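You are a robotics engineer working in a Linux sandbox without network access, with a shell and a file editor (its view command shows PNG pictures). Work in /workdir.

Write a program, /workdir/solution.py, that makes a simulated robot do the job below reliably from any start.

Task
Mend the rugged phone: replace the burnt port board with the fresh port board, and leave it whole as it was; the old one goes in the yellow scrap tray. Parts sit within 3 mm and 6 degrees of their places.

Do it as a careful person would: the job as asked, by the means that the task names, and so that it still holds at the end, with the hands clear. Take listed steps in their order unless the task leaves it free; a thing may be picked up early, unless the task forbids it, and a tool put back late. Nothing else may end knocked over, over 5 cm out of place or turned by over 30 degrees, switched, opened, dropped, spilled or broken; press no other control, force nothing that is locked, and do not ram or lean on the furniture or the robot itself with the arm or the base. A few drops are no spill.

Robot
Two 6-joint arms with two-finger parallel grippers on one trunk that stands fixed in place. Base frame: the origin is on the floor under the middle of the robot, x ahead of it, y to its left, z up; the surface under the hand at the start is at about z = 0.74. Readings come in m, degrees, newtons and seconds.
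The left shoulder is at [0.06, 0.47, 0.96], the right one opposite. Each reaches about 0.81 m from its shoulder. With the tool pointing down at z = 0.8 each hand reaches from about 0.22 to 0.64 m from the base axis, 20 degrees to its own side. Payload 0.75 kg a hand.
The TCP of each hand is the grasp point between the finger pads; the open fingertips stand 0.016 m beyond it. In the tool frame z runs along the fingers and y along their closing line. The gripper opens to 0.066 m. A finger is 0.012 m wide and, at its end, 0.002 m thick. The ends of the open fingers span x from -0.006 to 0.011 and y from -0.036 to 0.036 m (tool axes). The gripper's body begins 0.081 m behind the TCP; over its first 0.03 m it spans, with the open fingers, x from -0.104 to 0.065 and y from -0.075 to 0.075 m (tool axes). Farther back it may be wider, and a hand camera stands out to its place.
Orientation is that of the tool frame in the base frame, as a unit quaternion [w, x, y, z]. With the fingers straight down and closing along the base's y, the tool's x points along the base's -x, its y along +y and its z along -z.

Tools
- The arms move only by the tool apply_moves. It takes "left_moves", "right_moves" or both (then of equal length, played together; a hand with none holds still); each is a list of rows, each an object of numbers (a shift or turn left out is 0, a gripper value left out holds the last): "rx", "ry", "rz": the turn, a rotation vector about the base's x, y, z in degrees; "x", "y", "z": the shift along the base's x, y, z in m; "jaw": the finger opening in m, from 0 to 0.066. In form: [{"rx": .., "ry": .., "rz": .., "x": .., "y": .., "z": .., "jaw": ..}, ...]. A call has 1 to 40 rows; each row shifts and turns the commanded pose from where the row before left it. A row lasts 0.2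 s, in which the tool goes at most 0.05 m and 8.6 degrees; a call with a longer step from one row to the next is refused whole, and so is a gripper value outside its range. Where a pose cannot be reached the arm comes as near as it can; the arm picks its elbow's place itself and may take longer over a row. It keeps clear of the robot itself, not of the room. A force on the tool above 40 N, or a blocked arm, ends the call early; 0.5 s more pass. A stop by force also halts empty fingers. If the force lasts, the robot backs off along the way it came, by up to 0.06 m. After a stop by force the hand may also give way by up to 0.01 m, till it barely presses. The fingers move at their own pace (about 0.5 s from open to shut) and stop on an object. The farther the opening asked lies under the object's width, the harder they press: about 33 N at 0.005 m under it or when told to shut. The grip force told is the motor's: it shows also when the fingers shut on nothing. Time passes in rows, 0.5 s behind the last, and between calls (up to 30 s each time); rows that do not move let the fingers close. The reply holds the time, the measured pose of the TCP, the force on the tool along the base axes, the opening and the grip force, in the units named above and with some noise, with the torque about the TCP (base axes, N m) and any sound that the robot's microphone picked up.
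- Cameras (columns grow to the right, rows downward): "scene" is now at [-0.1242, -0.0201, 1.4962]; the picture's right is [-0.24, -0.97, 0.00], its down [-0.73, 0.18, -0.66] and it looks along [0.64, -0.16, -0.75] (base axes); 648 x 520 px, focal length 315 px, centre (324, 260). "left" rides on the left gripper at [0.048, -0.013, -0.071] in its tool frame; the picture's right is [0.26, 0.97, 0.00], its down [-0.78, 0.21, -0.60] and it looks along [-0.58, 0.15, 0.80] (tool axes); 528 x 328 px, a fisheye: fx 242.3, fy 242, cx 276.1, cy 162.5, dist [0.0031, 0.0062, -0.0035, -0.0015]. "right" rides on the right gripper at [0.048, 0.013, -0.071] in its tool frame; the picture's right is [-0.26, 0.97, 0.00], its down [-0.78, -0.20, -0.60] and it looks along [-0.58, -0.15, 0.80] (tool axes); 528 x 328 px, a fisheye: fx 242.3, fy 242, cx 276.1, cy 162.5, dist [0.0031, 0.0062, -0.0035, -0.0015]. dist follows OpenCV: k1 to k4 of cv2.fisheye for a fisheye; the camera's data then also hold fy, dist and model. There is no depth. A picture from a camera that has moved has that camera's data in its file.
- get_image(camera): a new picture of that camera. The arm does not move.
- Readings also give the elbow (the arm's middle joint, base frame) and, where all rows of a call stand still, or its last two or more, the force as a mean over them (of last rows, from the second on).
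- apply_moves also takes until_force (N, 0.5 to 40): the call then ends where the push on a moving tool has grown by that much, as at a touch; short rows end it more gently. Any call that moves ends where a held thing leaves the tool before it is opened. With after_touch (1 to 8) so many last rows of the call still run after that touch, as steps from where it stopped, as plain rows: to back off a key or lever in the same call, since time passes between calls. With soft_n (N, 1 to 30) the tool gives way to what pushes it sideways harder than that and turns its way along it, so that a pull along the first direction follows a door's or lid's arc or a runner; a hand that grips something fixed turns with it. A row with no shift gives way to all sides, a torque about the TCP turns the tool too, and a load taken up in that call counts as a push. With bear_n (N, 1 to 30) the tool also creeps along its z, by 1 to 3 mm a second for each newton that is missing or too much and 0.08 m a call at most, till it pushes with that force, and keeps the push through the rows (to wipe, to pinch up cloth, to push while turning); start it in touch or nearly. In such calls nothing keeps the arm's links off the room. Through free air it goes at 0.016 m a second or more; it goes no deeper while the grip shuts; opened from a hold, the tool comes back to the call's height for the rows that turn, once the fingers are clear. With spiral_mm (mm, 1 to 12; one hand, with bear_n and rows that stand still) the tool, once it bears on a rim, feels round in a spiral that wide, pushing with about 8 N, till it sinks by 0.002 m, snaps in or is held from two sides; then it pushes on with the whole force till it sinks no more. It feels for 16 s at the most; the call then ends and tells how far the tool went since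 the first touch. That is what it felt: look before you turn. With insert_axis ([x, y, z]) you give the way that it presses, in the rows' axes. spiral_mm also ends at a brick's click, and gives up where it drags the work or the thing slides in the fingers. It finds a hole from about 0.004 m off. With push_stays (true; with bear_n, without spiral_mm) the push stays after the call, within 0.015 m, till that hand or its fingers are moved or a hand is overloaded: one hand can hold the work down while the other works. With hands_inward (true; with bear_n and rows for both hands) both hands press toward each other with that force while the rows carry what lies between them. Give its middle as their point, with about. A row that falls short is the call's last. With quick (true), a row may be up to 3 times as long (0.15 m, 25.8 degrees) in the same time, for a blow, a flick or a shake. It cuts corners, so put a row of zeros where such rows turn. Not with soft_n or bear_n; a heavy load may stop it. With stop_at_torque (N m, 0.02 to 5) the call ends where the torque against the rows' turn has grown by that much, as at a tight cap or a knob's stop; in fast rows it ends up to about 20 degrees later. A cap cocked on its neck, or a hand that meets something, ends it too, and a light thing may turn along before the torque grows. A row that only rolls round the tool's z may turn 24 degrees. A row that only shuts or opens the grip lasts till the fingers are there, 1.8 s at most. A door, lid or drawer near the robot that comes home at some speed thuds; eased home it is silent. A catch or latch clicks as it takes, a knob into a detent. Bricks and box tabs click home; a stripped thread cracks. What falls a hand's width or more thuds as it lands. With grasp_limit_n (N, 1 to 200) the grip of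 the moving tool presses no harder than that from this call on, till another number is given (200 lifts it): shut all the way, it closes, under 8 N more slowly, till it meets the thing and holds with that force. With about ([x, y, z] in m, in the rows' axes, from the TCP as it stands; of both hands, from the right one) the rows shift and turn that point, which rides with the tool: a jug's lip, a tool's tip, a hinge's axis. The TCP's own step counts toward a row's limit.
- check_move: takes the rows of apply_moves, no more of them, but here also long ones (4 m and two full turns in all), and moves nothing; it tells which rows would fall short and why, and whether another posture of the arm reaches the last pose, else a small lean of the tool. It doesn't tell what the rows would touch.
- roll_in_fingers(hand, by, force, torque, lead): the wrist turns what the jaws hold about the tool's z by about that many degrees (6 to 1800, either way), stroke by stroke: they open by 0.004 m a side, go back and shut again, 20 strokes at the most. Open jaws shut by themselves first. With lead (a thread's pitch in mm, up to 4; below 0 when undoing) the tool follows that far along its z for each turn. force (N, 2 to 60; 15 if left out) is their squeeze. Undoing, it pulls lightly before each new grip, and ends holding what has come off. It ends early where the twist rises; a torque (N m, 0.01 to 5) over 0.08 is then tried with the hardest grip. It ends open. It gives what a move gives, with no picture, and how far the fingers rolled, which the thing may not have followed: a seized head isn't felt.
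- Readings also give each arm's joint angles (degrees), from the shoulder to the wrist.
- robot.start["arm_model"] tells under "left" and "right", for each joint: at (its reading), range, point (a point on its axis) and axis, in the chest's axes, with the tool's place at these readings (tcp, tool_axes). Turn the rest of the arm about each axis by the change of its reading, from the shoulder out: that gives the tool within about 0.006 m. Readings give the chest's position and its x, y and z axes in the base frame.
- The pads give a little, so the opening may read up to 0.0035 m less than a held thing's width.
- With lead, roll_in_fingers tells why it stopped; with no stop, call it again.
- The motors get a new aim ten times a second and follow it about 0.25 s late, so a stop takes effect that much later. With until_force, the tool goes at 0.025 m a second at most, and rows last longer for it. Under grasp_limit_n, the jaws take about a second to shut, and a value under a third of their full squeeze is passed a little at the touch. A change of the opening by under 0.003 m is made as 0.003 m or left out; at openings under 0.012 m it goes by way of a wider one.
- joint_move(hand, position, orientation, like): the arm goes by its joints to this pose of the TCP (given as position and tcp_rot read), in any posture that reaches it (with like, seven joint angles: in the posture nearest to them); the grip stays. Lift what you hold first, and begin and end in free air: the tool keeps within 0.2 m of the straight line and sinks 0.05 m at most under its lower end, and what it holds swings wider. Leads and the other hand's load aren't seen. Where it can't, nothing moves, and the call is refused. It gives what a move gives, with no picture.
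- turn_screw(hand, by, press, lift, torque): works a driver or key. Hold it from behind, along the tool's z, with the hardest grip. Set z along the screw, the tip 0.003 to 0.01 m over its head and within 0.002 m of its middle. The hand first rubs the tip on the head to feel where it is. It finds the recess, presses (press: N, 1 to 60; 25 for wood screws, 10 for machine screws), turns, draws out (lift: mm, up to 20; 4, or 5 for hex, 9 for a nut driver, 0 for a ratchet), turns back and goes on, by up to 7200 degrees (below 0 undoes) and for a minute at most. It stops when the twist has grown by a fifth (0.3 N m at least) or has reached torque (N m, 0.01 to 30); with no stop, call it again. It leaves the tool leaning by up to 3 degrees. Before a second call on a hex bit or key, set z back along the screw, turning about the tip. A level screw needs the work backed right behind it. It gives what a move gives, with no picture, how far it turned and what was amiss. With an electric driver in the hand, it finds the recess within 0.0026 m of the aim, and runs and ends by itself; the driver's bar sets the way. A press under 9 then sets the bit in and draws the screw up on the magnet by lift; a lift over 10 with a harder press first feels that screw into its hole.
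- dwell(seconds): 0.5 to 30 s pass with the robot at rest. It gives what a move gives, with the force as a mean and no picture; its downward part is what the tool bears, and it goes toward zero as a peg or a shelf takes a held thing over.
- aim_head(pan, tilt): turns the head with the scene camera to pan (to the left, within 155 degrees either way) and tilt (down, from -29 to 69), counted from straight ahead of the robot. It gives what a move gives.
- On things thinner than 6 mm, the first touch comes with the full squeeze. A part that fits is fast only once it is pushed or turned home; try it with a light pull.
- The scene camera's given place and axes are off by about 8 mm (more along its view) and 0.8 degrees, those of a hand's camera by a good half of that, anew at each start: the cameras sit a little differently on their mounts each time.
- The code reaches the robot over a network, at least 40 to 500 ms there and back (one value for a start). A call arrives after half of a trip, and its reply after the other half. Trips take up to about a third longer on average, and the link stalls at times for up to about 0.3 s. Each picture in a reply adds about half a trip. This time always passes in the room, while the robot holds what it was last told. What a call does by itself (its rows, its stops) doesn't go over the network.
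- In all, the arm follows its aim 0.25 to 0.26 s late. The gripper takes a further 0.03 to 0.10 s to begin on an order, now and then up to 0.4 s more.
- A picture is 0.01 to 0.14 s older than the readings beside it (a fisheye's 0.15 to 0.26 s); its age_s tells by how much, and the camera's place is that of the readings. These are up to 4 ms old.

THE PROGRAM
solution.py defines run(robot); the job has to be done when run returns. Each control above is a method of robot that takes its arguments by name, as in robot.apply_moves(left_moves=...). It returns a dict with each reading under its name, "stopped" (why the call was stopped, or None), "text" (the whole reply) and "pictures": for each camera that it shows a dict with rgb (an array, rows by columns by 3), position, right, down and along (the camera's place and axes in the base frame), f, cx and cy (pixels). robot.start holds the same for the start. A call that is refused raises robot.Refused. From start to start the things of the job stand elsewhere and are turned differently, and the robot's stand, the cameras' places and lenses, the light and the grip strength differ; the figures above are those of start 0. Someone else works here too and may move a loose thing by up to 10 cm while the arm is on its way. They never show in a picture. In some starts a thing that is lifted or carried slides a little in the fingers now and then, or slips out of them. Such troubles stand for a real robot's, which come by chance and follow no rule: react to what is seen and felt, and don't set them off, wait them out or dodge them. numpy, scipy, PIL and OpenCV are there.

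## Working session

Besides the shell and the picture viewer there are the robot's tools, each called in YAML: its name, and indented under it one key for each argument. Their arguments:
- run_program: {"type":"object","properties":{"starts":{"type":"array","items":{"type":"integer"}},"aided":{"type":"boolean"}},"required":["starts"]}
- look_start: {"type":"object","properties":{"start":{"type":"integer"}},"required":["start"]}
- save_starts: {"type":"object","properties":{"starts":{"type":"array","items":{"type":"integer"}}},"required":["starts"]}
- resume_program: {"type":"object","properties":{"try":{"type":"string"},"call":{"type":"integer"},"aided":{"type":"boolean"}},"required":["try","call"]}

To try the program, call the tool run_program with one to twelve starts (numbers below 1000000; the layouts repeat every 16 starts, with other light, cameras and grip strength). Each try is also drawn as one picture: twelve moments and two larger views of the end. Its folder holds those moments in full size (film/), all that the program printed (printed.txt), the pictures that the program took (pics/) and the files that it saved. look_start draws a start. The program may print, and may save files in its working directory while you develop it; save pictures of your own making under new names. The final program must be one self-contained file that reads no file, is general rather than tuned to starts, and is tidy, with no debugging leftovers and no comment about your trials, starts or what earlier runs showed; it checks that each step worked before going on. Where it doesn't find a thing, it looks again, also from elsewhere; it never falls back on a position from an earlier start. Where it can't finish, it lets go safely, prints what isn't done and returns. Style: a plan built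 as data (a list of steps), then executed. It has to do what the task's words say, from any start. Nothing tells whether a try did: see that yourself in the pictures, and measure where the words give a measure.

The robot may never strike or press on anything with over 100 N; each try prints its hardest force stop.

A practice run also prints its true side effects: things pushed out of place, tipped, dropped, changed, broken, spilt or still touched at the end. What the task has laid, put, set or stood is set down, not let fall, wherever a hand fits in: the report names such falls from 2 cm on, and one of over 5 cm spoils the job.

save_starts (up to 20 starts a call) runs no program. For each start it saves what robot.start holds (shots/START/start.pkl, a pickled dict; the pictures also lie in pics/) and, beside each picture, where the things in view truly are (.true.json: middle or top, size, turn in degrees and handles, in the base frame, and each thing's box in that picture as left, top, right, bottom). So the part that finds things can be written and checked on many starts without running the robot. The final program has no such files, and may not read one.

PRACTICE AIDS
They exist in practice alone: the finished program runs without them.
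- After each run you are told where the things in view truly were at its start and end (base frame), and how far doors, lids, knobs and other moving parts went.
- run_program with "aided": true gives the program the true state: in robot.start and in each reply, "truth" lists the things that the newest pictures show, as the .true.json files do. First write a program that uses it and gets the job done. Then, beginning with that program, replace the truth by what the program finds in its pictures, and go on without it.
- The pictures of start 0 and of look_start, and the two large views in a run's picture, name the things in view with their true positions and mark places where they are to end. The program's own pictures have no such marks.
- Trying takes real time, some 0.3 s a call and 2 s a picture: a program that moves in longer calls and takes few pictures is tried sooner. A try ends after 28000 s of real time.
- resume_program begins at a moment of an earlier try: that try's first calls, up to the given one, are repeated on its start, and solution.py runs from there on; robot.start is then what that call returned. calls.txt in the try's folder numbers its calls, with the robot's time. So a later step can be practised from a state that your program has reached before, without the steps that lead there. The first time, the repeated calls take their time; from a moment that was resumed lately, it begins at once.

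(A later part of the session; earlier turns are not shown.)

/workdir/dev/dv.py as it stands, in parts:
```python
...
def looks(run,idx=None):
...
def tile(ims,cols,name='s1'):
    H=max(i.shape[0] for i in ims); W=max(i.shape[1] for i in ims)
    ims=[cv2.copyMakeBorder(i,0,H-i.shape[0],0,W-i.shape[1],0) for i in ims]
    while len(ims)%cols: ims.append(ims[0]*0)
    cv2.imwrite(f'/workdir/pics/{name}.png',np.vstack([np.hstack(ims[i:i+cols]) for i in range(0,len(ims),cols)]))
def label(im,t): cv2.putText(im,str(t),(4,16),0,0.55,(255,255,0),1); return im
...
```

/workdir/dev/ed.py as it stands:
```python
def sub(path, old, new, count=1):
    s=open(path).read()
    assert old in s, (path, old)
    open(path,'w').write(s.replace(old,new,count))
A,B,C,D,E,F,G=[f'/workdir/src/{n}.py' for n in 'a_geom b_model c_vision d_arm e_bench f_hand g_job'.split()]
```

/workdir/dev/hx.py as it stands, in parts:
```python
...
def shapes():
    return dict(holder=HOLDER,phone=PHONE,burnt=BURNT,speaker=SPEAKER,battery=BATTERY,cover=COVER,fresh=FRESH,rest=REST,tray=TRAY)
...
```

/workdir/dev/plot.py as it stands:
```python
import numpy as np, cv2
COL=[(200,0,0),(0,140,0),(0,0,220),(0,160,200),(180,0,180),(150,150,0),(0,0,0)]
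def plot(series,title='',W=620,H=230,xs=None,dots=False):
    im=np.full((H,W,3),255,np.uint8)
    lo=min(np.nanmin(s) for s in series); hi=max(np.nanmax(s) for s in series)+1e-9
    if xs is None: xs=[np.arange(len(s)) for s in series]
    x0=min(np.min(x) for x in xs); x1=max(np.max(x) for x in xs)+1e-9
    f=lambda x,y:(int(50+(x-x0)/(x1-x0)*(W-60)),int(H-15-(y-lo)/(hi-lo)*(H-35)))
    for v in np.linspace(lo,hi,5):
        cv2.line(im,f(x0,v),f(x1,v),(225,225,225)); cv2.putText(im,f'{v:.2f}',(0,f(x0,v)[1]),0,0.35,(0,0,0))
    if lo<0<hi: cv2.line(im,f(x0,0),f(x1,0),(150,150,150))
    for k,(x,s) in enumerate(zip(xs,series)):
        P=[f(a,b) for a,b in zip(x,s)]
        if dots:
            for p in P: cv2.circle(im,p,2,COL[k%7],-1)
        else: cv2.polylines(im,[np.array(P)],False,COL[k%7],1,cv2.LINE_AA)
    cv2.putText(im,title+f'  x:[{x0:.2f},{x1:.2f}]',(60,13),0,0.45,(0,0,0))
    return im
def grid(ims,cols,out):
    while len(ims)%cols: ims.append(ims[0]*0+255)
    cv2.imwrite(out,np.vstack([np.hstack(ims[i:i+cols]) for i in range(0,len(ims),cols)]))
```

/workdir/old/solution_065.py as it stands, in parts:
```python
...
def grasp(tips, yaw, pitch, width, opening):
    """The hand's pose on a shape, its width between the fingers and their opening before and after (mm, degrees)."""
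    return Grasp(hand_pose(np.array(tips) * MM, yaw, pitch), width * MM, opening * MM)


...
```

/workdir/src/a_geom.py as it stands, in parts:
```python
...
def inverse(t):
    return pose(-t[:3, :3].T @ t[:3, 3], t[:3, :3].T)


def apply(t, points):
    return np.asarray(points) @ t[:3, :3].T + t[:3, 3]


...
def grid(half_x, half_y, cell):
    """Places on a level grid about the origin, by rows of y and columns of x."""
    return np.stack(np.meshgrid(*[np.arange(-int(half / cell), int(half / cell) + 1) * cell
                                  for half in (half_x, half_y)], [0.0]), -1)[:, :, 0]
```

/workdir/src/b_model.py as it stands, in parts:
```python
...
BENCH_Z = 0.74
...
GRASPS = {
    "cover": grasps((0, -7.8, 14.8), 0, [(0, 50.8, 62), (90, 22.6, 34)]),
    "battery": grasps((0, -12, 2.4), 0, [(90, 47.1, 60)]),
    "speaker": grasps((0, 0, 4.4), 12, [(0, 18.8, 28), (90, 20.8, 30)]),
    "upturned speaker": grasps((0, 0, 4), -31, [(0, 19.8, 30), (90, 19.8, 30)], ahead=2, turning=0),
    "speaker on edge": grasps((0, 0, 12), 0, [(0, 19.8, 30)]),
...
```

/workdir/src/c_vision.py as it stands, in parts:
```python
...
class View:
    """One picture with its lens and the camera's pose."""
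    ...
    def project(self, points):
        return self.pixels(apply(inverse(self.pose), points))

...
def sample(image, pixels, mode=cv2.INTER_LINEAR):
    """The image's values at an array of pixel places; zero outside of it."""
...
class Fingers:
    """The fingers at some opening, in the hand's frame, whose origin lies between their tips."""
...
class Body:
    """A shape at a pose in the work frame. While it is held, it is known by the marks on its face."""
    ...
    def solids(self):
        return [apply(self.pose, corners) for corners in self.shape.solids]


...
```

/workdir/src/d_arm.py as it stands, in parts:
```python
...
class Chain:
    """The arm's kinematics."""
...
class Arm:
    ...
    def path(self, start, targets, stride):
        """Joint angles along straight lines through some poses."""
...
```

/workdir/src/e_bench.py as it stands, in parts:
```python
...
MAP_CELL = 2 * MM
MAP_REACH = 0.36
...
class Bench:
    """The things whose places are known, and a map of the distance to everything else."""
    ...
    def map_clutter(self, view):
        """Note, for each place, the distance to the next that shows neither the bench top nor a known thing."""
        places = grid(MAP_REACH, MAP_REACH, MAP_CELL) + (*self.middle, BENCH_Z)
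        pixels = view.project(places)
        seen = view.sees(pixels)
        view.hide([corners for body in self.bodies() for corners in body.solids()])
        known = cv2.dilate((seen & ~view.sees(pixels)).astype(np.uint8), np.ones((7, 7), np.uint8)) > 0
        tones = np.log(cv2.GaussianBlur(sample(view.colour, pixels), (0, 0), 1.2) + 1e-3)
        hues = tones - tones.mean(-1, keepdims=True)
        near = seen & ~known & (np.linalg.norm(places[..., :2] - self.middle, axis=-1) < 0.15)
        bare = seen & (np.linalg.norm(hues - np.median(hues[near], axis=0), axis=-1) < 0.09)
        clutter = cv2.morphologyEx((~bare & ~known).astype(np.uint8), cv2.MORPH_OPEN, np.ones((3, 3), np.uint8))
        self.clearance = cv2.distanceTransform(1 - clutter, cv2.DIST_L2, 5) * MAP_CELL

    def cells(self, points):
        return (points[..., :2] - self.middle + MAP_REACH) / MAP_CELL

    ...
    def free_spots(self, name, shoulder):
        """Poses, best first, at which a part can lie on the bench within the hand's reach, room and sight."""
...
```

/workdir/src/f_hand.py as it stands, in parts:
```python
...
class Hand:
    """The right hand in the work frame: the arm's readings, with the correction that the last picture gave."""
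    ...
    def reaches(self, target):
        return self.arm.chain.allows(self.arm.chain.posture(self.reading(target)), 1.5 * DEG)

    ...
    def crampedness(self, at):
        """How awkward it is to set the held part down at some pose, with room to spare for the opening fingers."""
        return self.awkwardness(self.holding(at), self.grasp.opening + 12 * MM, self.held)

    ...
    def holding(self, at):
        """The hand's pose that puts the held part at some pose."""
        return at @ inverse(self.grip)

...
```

run_program:
  starts: [15,5,8,3]
  aided: true

```text
start 15: the program ran to its end; ended at 668 s after 452 calls; force stops 1, the hardest at 40 N; side effects: none; picture: runs/068_start15/film.png
truly, at the start (base frame, m): fresh port board middle [0.343, -0.038, 0.756], turned -165.0 degrees; orange back cover middle [0.5, -0.116, 0.768], turned 180.0 degrees; yellow scrap tray top [0.35, -0.205, 0.744], turned -180.0 degrees; leaflet middle [0.52, -0.443, 0.873], turned 168.0 degrees; board rest middle [0.343, -0.038, 0.746], turned -165.0 degrees; yellow scrap tray middle [0.35, -0.205, 0.752], turned -180.0 degrees; rugged phone middle [0.5, -0.135, 0.759], turned 180.0 degrees
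truly, at the end (base frame, m): fresh port board middle [0.5, -0.073, 0.761], turned 179.0 degrees; orange back cover middle [0.5, -0.116, 0.768], turned -180.0 degrees; burnt port board middle [0.348, -0.205, 0.748], turned 180.0 degrees; yellow scrap tray top [0.35, -0.205, 0.744], turned -180.0 degrees; board rest middle [0.343, -0.038, 0.746], turned -165.0 degrees; yellow scrap tray middle [0.35, -0.205, 0.752], turned -180.0 degrees; rugged phone middle [0.5, -0.135, 0.759], turned -180.0 degrees; leaflet middle [0.52, -0.443, 0.873], turned 168.0 degrees
MOVE cover [ 0.6  -0.27] -76 -> [ 0.67 -0.22] 0.660 90 55
move failed the arm was stopped in row 7 (right hand): the force on the tool passed its limit at 40 N (the readings are from after the stop); the commanded pose is now the measured one
take the cover off: the arm was stopped in row 7 (right hand): the force on the tool passed its limit at 40 N (the readings are from after the stop); 
MOVE battery [ 0.39 -0.11] -90 -> [ 0.34 -0.1 ] 0.461 90 0
MOVE speaker [ 0.43 -0.06] -90 -> [0.48 0.  ] 0.631 0 20
put the speaker back: the speaker isn't where it was
put the battery back: the battery isn't where it was
The phone is mended, and the burnt board lies in the tray.

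start 5: the program ran to its end; ended at 542 s after 372 calls; force stops 1, the hardest at 50 N; side effects: none; picture: runs/068_start5/film.png
truly, at the start (base frame, m): fresh port board middle [0.331, -0.048, 0.756], turned -148.0 degrees; orange back cover middle [0.5, -0.116, 0.768], turned 180.0 degrees; yellow scrap tray top [0.35, -0.205, 0.744], turned -180.0 degrees; leaflet middle [0.522, -0.489, 0.873], turned -179.0 degrees; yellow scrap tray middle [0.35, -0.205, 0.752], turned -180.0 degrees; rugged phone middle [0.5, -0.135, 0.759], turned 180.0 degrees; board rest middle [0.331, -0.048, 0.746], turned -148.0 degrees
truly, at the end (base frame, m): fresh port board middle [0.5, -0.073, 0.761], turned 180.0 degrees; orange back cover middle [0.5, -0.116, 0.768], turned 180.0 degrees; burnt port board middle [0.349, -0.205, 0.748], turned 179.0 degrees; yellow scrap tray top [0.35, -0.205, 0.744], turned -180.0 degrees; board rest middle [0.331, -0.048, 0.746], turned -148.0 degrees; yellow scrap tray middle [0.35, -0.205, 0.752], turned -180.0 degrees; rugged phone middle [0.5, -0.135, 0.759], turned 180.0 degrees; leaflet middle [0.522, -0.489, 0.873], turned -179.0 degrees
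MOVE cover [ 0.6  -0.26] -30 -> [ 0.69 -0.32] 0.647 0 30
move failed the arm was stopped in row 8 (right hand): the held thing left the tool; the commanded pose is now the measured one
take the cover off: the cover slipped out of the fingers
take the cover off: the arm was stopped in row 1 (right hand): the force on the tool passed its limit at 50 N (the readings are from after the stop); 
The phone is mended, and the burnt board lies in the tray.

start 8: the program ran to its end; ended at 562 s after 413 calls; force stops 0; side effects: none; picture: runs/068_start8/film.png
truly, at the start (base frame, m): fresh port board middle [0.374, -0.074, 0.756], turned -177.0 degrees; orange back cover middle [0.5, -0.116, 0.768], turned 180.0 degrees; yellow scrap tray top [0.35, -0.205, 0.744], turned -180.0 degrees; leaflet middle [0.497, -0.483, 0.873], turned 176.0 degrees; yellow scrap tray middle [0.35, -0.205, 0.752], turned -180.0 degrees; board rest middle [0.374, -0.074, 0.746], turned -177.0 degrees; rugged phone middle [0.5, -0.135, 0.759], turned 180.0 degrees
truly, at the end (base frame, m): fresh port board middle [0.5, -0.072, 0.761], turned -180.0 degrees; orange back cover middle [0.5, -0.115, 0.768], turned 180.0 degrees; burnt port board middle [0.349, -0.207, 0.748], turned 180.0 degrees; yellow scrap tray top [0.35, -0.206, 0.744], turned 179.0 degrees; board rest middle [0.374, -0.074, 0.746], turned -177.0 degrees; yellow scrap tray middle [0.35, -0.206, 0.752], turned 179.0 degrees; rugged phone middle [0.5, -0.135, 0.759], turned 180.0 degrees; leaflet middle [0.497, -0.483, 0.873], turned 176.0 degrees
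MOVE cover [ 0.6  -0.24] -30 -> [ 0.66 -0.2 ] 0.662 270 55
MOVE battery [ 0.47 -0.27] -75 -> [ 0.49 -0.31] 0.459 90 10
put the battery back: the battery isn't where it was
press the cover home: the cover isn't where it was
The phone is mended, and the burnt board lies in the tray.

start 3: the program ran to its end; ended at 504 s after 346 calls; force stops 0; side effects: none; picture: runs/068_start3/film.png
truly, at the start (base frame, m): fresh port board middle [0.418, -0.067, 0.756], turned 163.0 degrees; orange back cover middle [0.55, -0.166, 0.768], turned 180.0 degrees; yellow scrap tray top [0.4, -0.255, 0.744], turned -180.0 degrees; board rest middle [0.418, -0.067, 0.746], turned 163.0 degrees; yellow scrap tray middle [0.4, -0.255, 0.752], turned -180.0 degrees; rugged phone middle [0.55, -0.185, 0.759], turned 180.0 degrees; leaflet middle [0.571, -0.526, 0.873], turned -172.0 degrees
truly, at the end (base frame, m): fresh port board middle [0.549, -0.123, 0.761], turned -180.0 degrees; orange back cover middle [0.55, -0.166, 0.768], turned -180.0 degrees; burnt port board middle [0.397, -0.256, 0.748], turned 179.0 degrees; yellow scrap tray top [0.4, -0.255, 0.744], turned 180.0 degrees; yellow scrap tray middle [0.4, -0.255, 0.752], turned 180.0 degrees; board rest middle [0.418, -0.067, 0.746], turned 163.0 degrees; rugged phone middle [0.55, -0.185, 0.759], turned 180.0 degrees; leaflet middle [0.571, -0.526, 0.873], turned -172.0 degrees
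MOVE speaker [ 0.45 -0.33] 0 -> [ 0.6  -0.33] 0.558 270 35
put the speaker back: the speaker isn't where it was
The phone is mended, and the burnt board lies in the tray.
```

```bash
cd /workdir && grep -v "refit " runs/068_start15/log.txt | grep -n -B12 -A6 STOP | cut -c1-190; echo ------; grep -v "refit " runs/068_start5/log.txt | sed -n '/^MOVE/,/== take the battery/p' | cut -c1-190 | head -70; grep GRASP runs/068_start*/log.txt | grep -v "(0, 0)\|battery (90, 0)"
```

```text
39-MOVE cover
40-      GRASP cover (90, 55) [ 0.6  -0.27  0.74]
41-   81 #52 L14 pick_up tips [  79.5 -145.6   46.4] dc [ 1.1 -0.1 -1.4 -0.6 -0.6 -0.4] hold:0.97/90 phon:0.91/65 cove:0.98/215
42-   83 #54 L15 pick_up tips [  78.2 -142.8   20.6] dc [ 0.1  0.3 -0.2  0.1  0.1  0. ] hold:0.95/95 phon:0.85/71 cove:0.87/215
43-         settle H-0.5,-5.8,-4.0,0.2 1.4,0.9,-0.0,-0.1 -> [ 0.3  0.6 -0.5  0.1 -0.1 -0.1] wind 0.5
44-   86 #57 L16 pick_up tips [  77.2 -150.5   17.4] dc [ 0.1 -0.1  0.3 -0.1  0.  -0. ] hold:0.96/95 phon:0.81/53 cove:0.93/192
45-   88 #59 L17 pick_up tips [  77.6 -150.8   10.5] dc [-0.1 -0.2 -0.  -0.1  0.1  0. ] hold:0.96/93 phon:0.74/46 cove:0.85/194
46-         settle H-0.3,0.5,-2.3,-0.1 -> [ 0.3  0.5  0.4  0.1 -0.2  0. ] wind 0.3
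47-         settle H0.0,0.5,-1.7,-0.0 H-1.5,0.1,-0.8,-0.0 -> [ 0.6  0.3  0.2  0.1 -0.2 -0. ] wind 0.4
48-   96 #66 L18 hold tips [  77.2 -150.2    6.6] dc [ 0.1  0.   0.2  0.   0.  -0. ] hold:0.96/93 phon:0.79/42 cove:0.78/168
49-   99 #68 L19 pick_up tips [  76.2 -150.2   17.6] dc [ 0.1  0.2  0.2  0.1 -0.   0. ] cove:0.79/168 hold:0.96/97 phon:0.79/57
50-         SLID [-0.3 -7.8 16.6] at [  83.9 -148.5    1.1    0.7    0.1  -76.2] w 0.0229 [([0.584, -0.282, 0.762], 104.0, 0)]
51:       STOP stopped in row 7 (right hand): the force on the tool passed its limit at 40 N (the readings are from after the stop); the commanded pose is now the measured one
52-take the cover off: the arm was stopped in row 7 (right hand): the force on the tool passed its limit at 40 N (the readings are from after the stop); the commanded pose is now the measure
53-  110 #74 L20 lay_aside tips [  79.7 -147.4   48.2] dc [-0.1  0.  -0.1  0.   0.1  0. ] cove:0.46/170 hold:0.96/77 phon:0.91/87
54-         SLID [-0.2 -8.5 17.3] at [  86.1 -145.9   30.    -5.4    4.4  -75.7] w 0.0229 [([0.573, -0.283, 0.794], 102.0, 3)]
55-  113 #76 L21 lower tips [  77.  -149.8   14.5] dc [ 0.2 -0.6 -0.5 -0.4 -0.1 -0.1] cove:0.46/170 hold:0.96/99 phon:0.79/52
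56-         held [-0.2 -8.5 17.3] at [  85.3 -147.9   -2.8    0.    -0.3  -75.6] w 0.0229 [([0.571, -0.285, 0.759], 103.0, 5)]
57-  115 #78 L22 lower tips [  76.9 -148.1   10.8] dc [ 0.1  0.1  0.1  0.  -0.1  0. ] cove:0.46/170 hold:0.96/101 phon:0.75/53
------
MOVE cover
      GRASP cover (0, 30) [ 0.6  -0.26  0.74]
   89 #57 L14 pick_up tips [ 100.1 -120.8   45.3] dc [0.4 3.5 2.4 0.3 0.1 0.7] cove:0.94/248
   91 #59 L15 pick_up tips [ 101.4 -127.2   19.8] dc [ 0.   0.2 -0.3 -0.1  0.1  0.1] cove:0.94/242
         settle H-0.8,2.0,-3.2,0.1 -0.0,-1.2,-0.9,-0.1 -0.1,-1.2,-1.0,-0.1 -0.1,-1.2,-1.1,-0.1 -> [ 0.1 -0.8 -1.3  0.   0.1 -0.1] wind 0.4
   97 #64 L16 pick_up tips [ 100.5 -124.3   17.7] dc [-0.   0.1 -0.2  0.   0.   0. ] cove:0.94/250
   99 #66 L17 pick_up tips [ 100.1 -126.4   10.3] dc [ 0.  -0.  -0.1 -0.   0.   0. ] cove:0.92/253
         settle H0.5,1.1,-1.4,0.2 -1.6,0.5,-0.8,-0.1 -> [-0.7  1.  -0.6 -0.  -0.2  0.2] wind 0.5
         settle H-0.5,0.8,-2.7,0.1 H-0.9,-1.0,-1.7,-0.2 H0.2,-0.8,-0.9,-0.0 -> [ 0.9  0.   0.7 -0.  -0.2  0.3] wind 0.9
  111 #75 L18 hold tips [  99.7 -125.2    6.5] dc [-0.   0.1  0.2  0.   0.   0. ] cove:0.95/251
  114 #77 L19 pick_up tips [  98.7 -126.1   18. ] dc [ 0.1 -0.1  0.1 -0.  -0.  -0. ] cove:0.89/251
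         held [-0.5 -7.9 16.5] at [ 103.  -119.6    1.5   -0.3    0.2  -30.2] w 0.051 [([0.602, -0.256, 0.762], 149.0, 0)]
       STOP stopped in row 8 (right hand): the held thing left the tool; the commanded pose is now the measured one
take the cover off: the cover slipped out of the fingers
       STOP stopped in row 1 (right hand): the force on the tool passed its limit at 50 N (the readings are from after the stop); the commanded pose is now the measured one
take the cover off: the arm was stopped in row 1 (right hand): the force on the tool passed its limit at 50 N (the readings are from after the stop); the commanded pose is now the measured o
  134 #89 L20 find tips [  69.1 -157.5  107.4] dc [-1.  -4.1 -2.2 -0.2  0.1 -0.9] hold:0.96/106
      locate cover [ 600.  -260.9  740.     0.     0.   -27.6]
  140 #92 L21 examine tips [  96.9 -128.    45.1] dc [-0.1  0.3 -0.   0.1 -0.1  0. ] 
  142 #94 L22 examine tips [  50.5 -126.3   46.6] dc [0.3 0.8 0.  0.2 0.  0.3] hold:0.92/72
         refit_askew cover 0.98/0 [  98.1 -121.6  -10.    -0.     0.   -28.3] [([0.601, -0.257, 0.751], 152.0, 0)]
      GRASP cover (0, 0) [ 0.6  -0.26  0.74]
  146 #97 L23 pick_up tips [  96.3 -130.3   50.6] dc [-0.3 -0.5  0.1 -0.2 -0.1 -0.3] cove:1.00/240
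  148 #99 L24 pick_up tips [  94.  -127.6   17.5] dc [ 0.2 -0.  -0.4  0.  -0.1  0.1] cove:0.98/264
  148 #100 L25 pick_up tips [  94.  -127.7   17.5] dc [ 0.1 -0.   0.  -0.  -0.1  0. ] cove:0.98/264
  151 #102 L26 pick_up tips [  94.2 -129.8    7.2] dc [-0.   0.1 -0.2  0.1  0.   0. ] cove:0.94/218
         settle 0.5,1.5,-0.4,0.1 -0.0,1.3,-0.5,0.1 -> [-0.3  1.  -0.4 -0.  -0.   0.1] wind 0.0
         settle H-0.4,0.6,-2.3,0.1 H-0.8,0.6,-0.8,0.1 -> [-0.7 -0.   0.4 -0.1  0.2  0. ] wind 0.6
  161 #110 L27 hold tips [  95.5 -128.2    4.7] dc [ 0.1 -0.1  0.4 -0.  -0.1 -0. ] cove:0.97/194
  164 #112 L28 pick_up tips [  92.8 -129.6   14.9] dc [ 0.  -0.1 -0.  -0.   0.  -0. ] cove:0.97/194
         held [ 0.6 -8.  14.7] at [  95.8 -122.3    0.2   -0.5    0.6  -28.4] w 0.0507 [([0.599, -0.257, 0.761], 152.0, 1)]
  171 #116 L29 lay_aside tips [  99.7 -126.7   50.7] dc [-0.1 -0.1  0.1 -0.   0.  -0.1] cove:0.97/194
         held [ 0.6 -8.  14.7] at [ 103.3 -119.5   36.1    0.1   -0.2  -30.7] w 0.0507 [([0.606, -0.255, 0.797], 150.0, 0)]
  174 #118 L30 lower tips [  99.9 -126.3   13.4] dc [ 0.   0.1 -0.1  0.  -0.   0.1] cove:0.97/194
         held [ 0.6 -8.  14.7] at [ 103.4 -119.1   -1.3    0.2   -0.   -30.6] w 0.0507 [([0.606, -0.254, 0.759], 150.0, 0)]
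  176 #120 L31 lower tips [ 100.1 -126.5    7.9] dc [0. 0. 0. 0. 0. 0.] cove:0.97/194
         held [ 0.6 -8.  14.7] at [ 103.6 -119.3   -6.8    0.1   -0.1  -30.5] w 0.0507 [([0.607, -0.254, 0.754], 150.0, 0)]
         RELEASE cover [ 0.    0.    3.21  0.04 -0.12  0.  ]
  181 #123 L32 set_down tips [  99.5 -127.1   47.4] dc [-0.1 -0.2 -0.  -0.1 -0.  -0.1] cove:0.99/281
== take the battery out (t=181, call 123)
runs/068_start15/log.txt:      GRASP cover (90, 55) [ 0.6  -0.27  0.74]
runs/068_start15/log.txt:      GRASP speaker (0, 20) [ 0.43 -0.06  0.74]
runs/068_start15/log.txt:      GRASP speaker (90, 45) [0.47 0.   0.74]
runs/068_start3/log.txt:      GRASP speaker (270, 35) [ 0.45 -0.33  0.74]
runs/068_start5/log.txt:      GRASP cover (0, 30) [ 0.6  -0.26  0.74]
runs/068_start8/log.txt:      GRASP cover (270, 55) [ 0.6  -0.24  0.74]
runs/068_start8/log.txt:      GRASP battery (90, 10) [ 0.47 -0.27  0.74]
runs/068_start8/log.txt:      GRASP cover (90, 55) [ 0.64 -0.16  0.74]
```

```bash
cd /workdir && cat > /tmp/v.py <<'E'
exec(open('/workdir/dev/dv.py').read())
import json
from PIL import Image
ims=[]
for run,tg in (('068_start15',(0.67,-0.22)),('068_start5',(0.69,-0.32))):
    D=pickle.load(open(f'/workdir/runs/{run}/looks.pkl','rb')); mid=D['looks'][0]['middle']
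    f=sorted(glob.glob(f'/workdir/runs/{run}/pics/*_scene.png'))[-1]; p=json.load(open(f[:-3]+'json')); p['rgb']=np.array(Image.open(f).convert('RGB'))
    v=View(p); v.pose=D['scene']; P=grid(MAP_REACH,MAP_REACH,MAP_CELL)+(*mid,BENCH_Z)
    im=cv2.resize(sample(v.rgb,v.project(P))[...,::-1],None,fx=2,fy=2)
    cs,_=cv2.findContours(cv2.resize((D['clearance']==0).astype(np.uint8),None,fx=2,fy=2,interpolation=0),cv2.RETR_LIST,1)
    cv2.drawContours(im,cs,-1,(0,0,255),1); cv2.circle(im,tuple(((np.array(tg)-mid+MAP_REACH)/MAP_CELL*2).astype(int)),6,(255,0,0),2)
    ims.append(label(np.ascontiguousarray(im[::-1]),run))
tile(ims,2)
E
python3 /tmp/v.py
```

```text
(no output)
```

View /workdir/pics/s1.png

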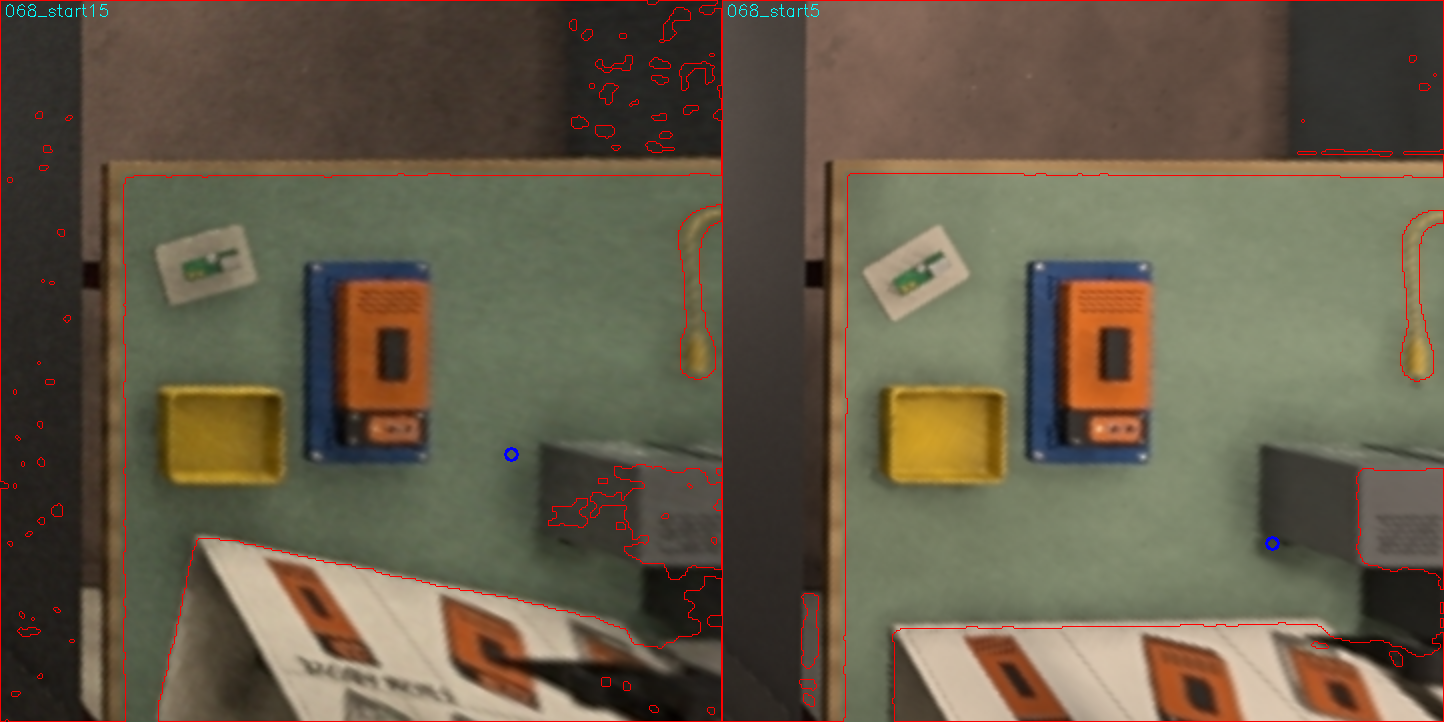

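```bash
cd /workdir && cat > /tmp/cl.py <<'E'
exec(open('/workdir/dev/dv.py').read())
import json
from PIL import Image
def load(run):
    D=pickle.load(open(f'{run}/looks.pkl','rb')); L=[l for l in D['looks'] if 'fresh board' in l['things']][0]
    f=sorted(glob.glob(f'{run}/pics/*_scene.png'))[-1]; p=json.load(open(f[:-3]+'json')); p['rgb']=np.array(Image.open(f).convert('RGB'))
    b=Bench(); b.middle=L['middle']; b.things={n:Body(b.shapes[d],at,n) for n,(at,d) in L['things'].items()}
    return dict(p=p,scene=D['scene'],middle=L['middle'],things=L['things'],run=os.path.basename(run),model=D['model'])
if __name__=='__main__':
    pickle.dump([load(r) for r in sorted(glob.glob('/workdir/runs/06[12678]_*'))],open('/tmp/scenes.pkl','wb'))
E
python3 /tmp/cl.py; cat > /tmp/c2.py <<'E'
exec(open('/workdir/dev/dv.py').read())
S=pickle.load(open('/tmp/scenes.pkl','rb')); ims=[]
for s in S[:24:2]:
    v=View(s['p']); v.pose=s['scene']; P=grid(MAP_REACH,MAP_REACH,MAP_CELL)+(*s['middle'],BENCH_Z)
    tones=np.log(cv2.GaussianBlur(sample(v.colour,v.project(P)),(0,0),1.2)+1e-3); hues=tones-tones.mean(-1,keepdims=True)
    near=(abs(P[...,0]-s['middle'][0]-0.1)<0.03)&(abs(P[...,1]-s['middle'][1]-0.05)<0.05)
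    ref=np.median(hues[near],axis=0); hd=np.linalg.norm(hues-ref,axis=-1); dark=np.median(tones.mean(-1)[near])-tones.mean(-1)
    green=1-(hues@ref)/(ref@ref)
    c=lambda x,m: cv2.applyColorMap((np.clip(x/m,0,1)*255).astype(np.uint8),cv2.COLORMAP_JET)
    im=np.hstack([x[50:290,50:330][::-1] for x in (sample(v.rgb,v.project(P))[...,::-1],c(hd,0.15),c(dark,1.0))])
    ims.append(label(np.ascontiguousarray(im),s['run']+' %.2f'%np.linalg.norm(ref)))
tile(ims,2)
E
python3 /tmp/c2.py
```

```text
(no output)
```

View /workdir/pics/s1.png

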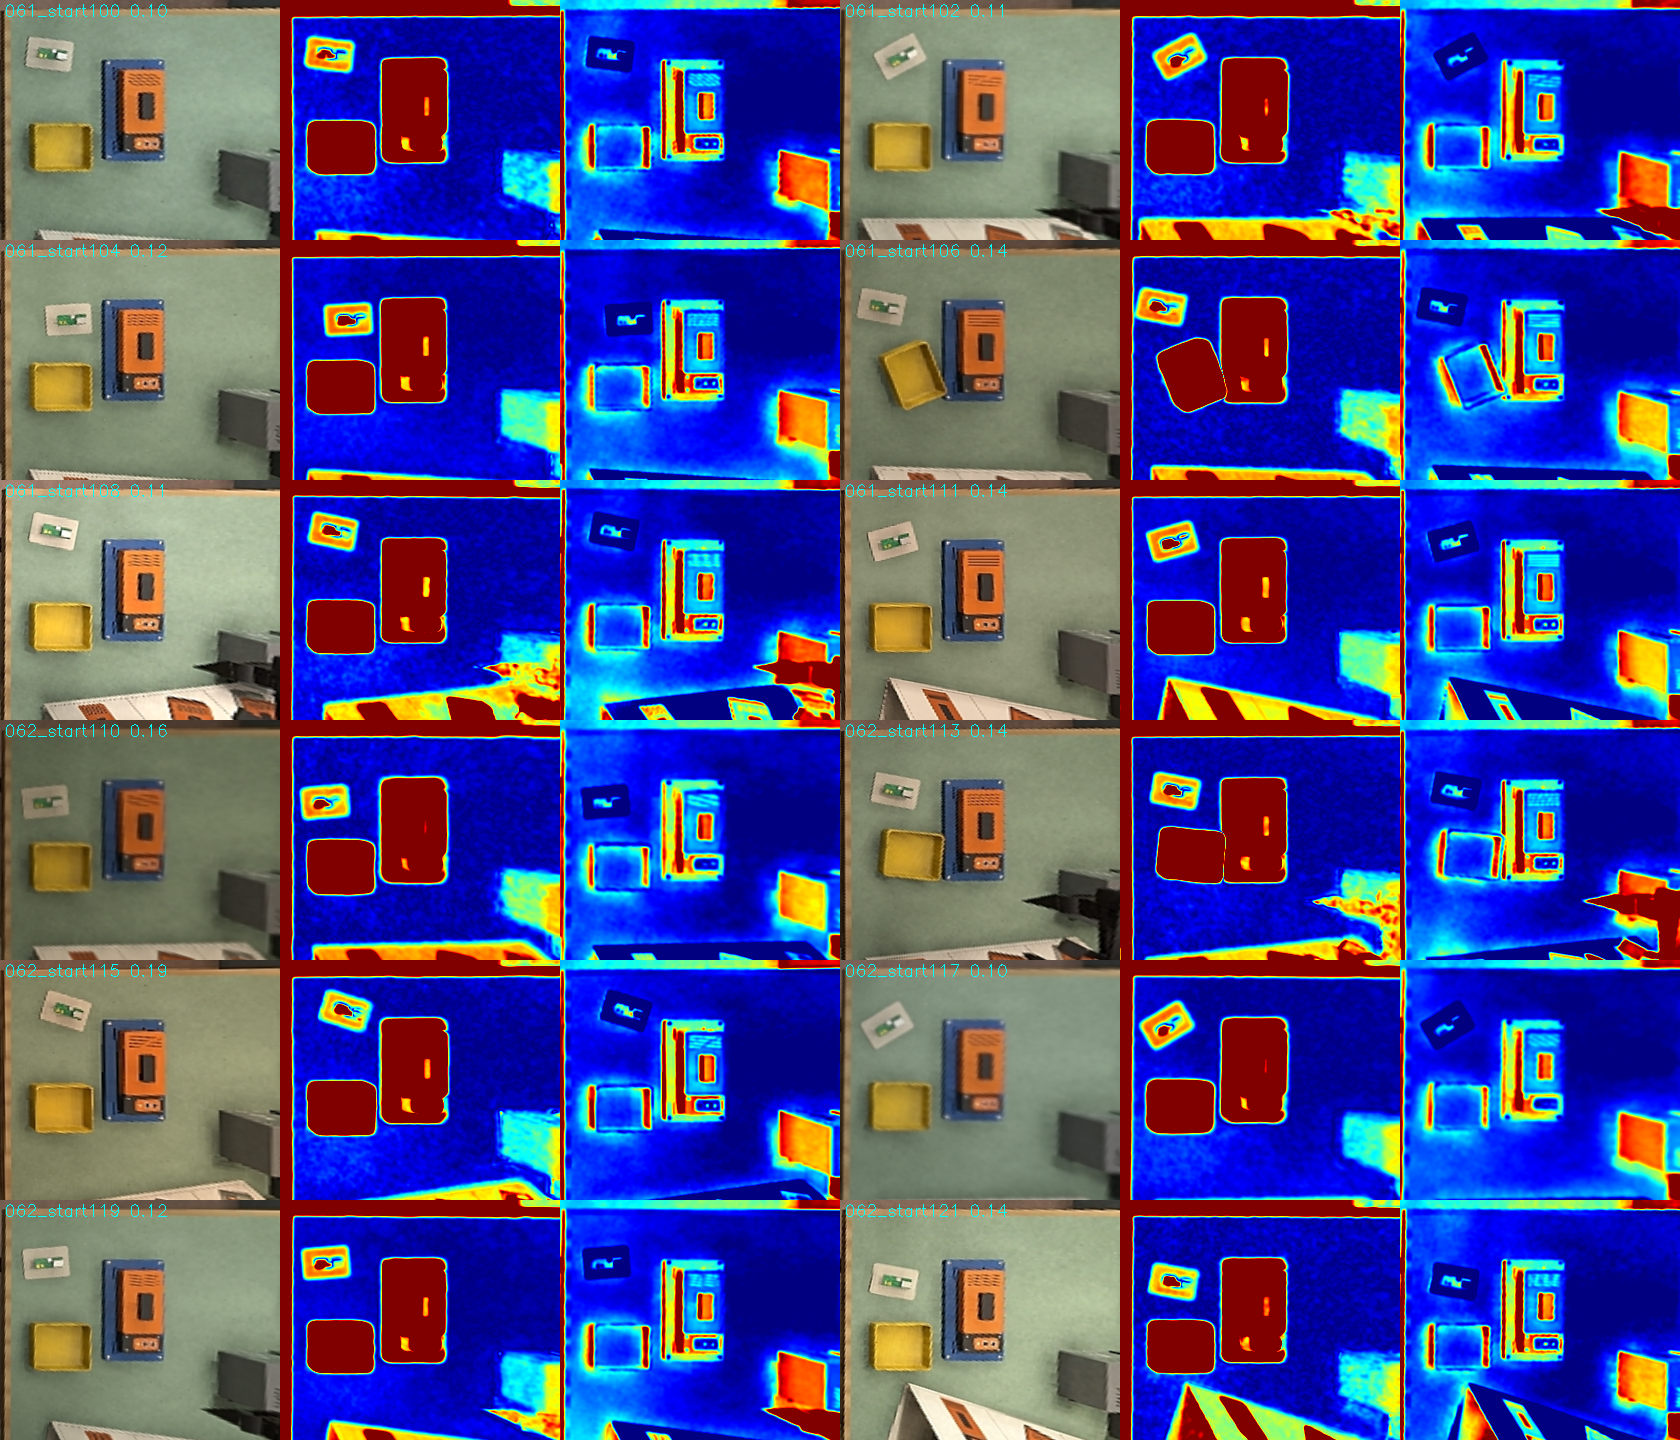

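```bash
cd /workdir && cat > /tmp/e3.py <<'EOF'
exec(open('/workdir/dev/ed.py').read())
sub(E,'''        hues = tones - tones.mean(-1, keepdims=True)
        near = seen & ~known & (np.linalg.norm(places[..., :2] - self.middle, axis=-1) < 0.15)
        bare = seen & (np.linalg.norm(hues - np.median(hues[near], axis=0), axis=-1) < 0.09)
''','''        near = seen & ~known & (np.linalg.norm(places[..., :2] - self.middle, axis=-1) < 0.15)
        tones -= np.median(tones[near], axis=0)
        bare = seen & (1.73 * tones.std(-1) - 0.1 * np.minimum(tones.mean(-1), 0) < 0.09)
''')
EOF
python3 /tmp/e3.py; cat > /tmp/c3.py <<'E'
exec(open('/workdir/dev/dv.py').read())
import sys
S=pickle.load(open('/tmp/scenes.pkl','rb')); ims=[]
class R: pass
for s in S[int(sys.argv[1]):int(sys.argv[2])]:
    v=View(s['p']); v.pose=s['scene']; P=grid(MAP_REACH,MAP_REACH,MAP_CELL)+(*s['middle'],BENCH_Z)
    h=Hand.__new__(Hand); b=h.bench=Bench(); b.middle=s['middle']; b.things={n:Body(b.shapes[d],at,n) for n,(at,d) in s['things'].items()}
    h.arm=R(); h.arm.chain=Chain({'arm_model':s['model'],'chest position':[0,0,0.96]}); h.correction=np.zeros(6)
    im=np.ascontiguousarray(sample(v.rgb,v.project(P))[...,::-1]); b.map_clutter(v)
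    cs,_=cv2.findContours((b.clearance==0).astype(np.uint8),cv2.RETR_LIST,1); cv2.drawContours(im,cs,-1,(0,0,255),1); t=''
    for n in ('cover','battery','speaker'):
        h.held=b.things[n]; h.grasp=GRASPS[n][0]; h.grip=inverse(h.grasp.pose)
        T=list(islice((x for x in b.free_spots(n,h.arm.chain.points[0]) if h.reaches(h.holding(x))),40))
        if not T: t+=' NONE'; continue
        h.held.pose=min(T,key=h.crampedness); t+=' %.0f'%h.crampedness(h.held.pose)
        for c in h.held.solids(): cv2.polylines(im,[cv2.convexHull(b.cells(c).round().astype(np.int32))],True,(255,255,0))
        for c in Fingers(h.grasp.opening).solids[:2]+Fingers(h.grasp.opening).solids[11:13]: cv2.polylines(im,[cv2.convexHull(b.cells(apply(h.holding(h.held.pose),c)).round().astype(np.int32))],True,(255,0,255))
    ims.append(label(np.ascontiguousarray(im[50:290,50:330][::-1]),s['run'][9:]+t))
tile(ims,6,sys.argv[3])
E
python3 /tmp/c3.py 0 18 s1 & python3 /tmp/c3.py 18 36 s2; wait; python3 -c "
import cv2,numpy as np
cv2.imwrite('/workdir/pics/s1.png',np.vstack([cv2.imread('/workdir/pics/s%d.png'%k) for k in (1,2)]))"
```

```text
(no output)
```

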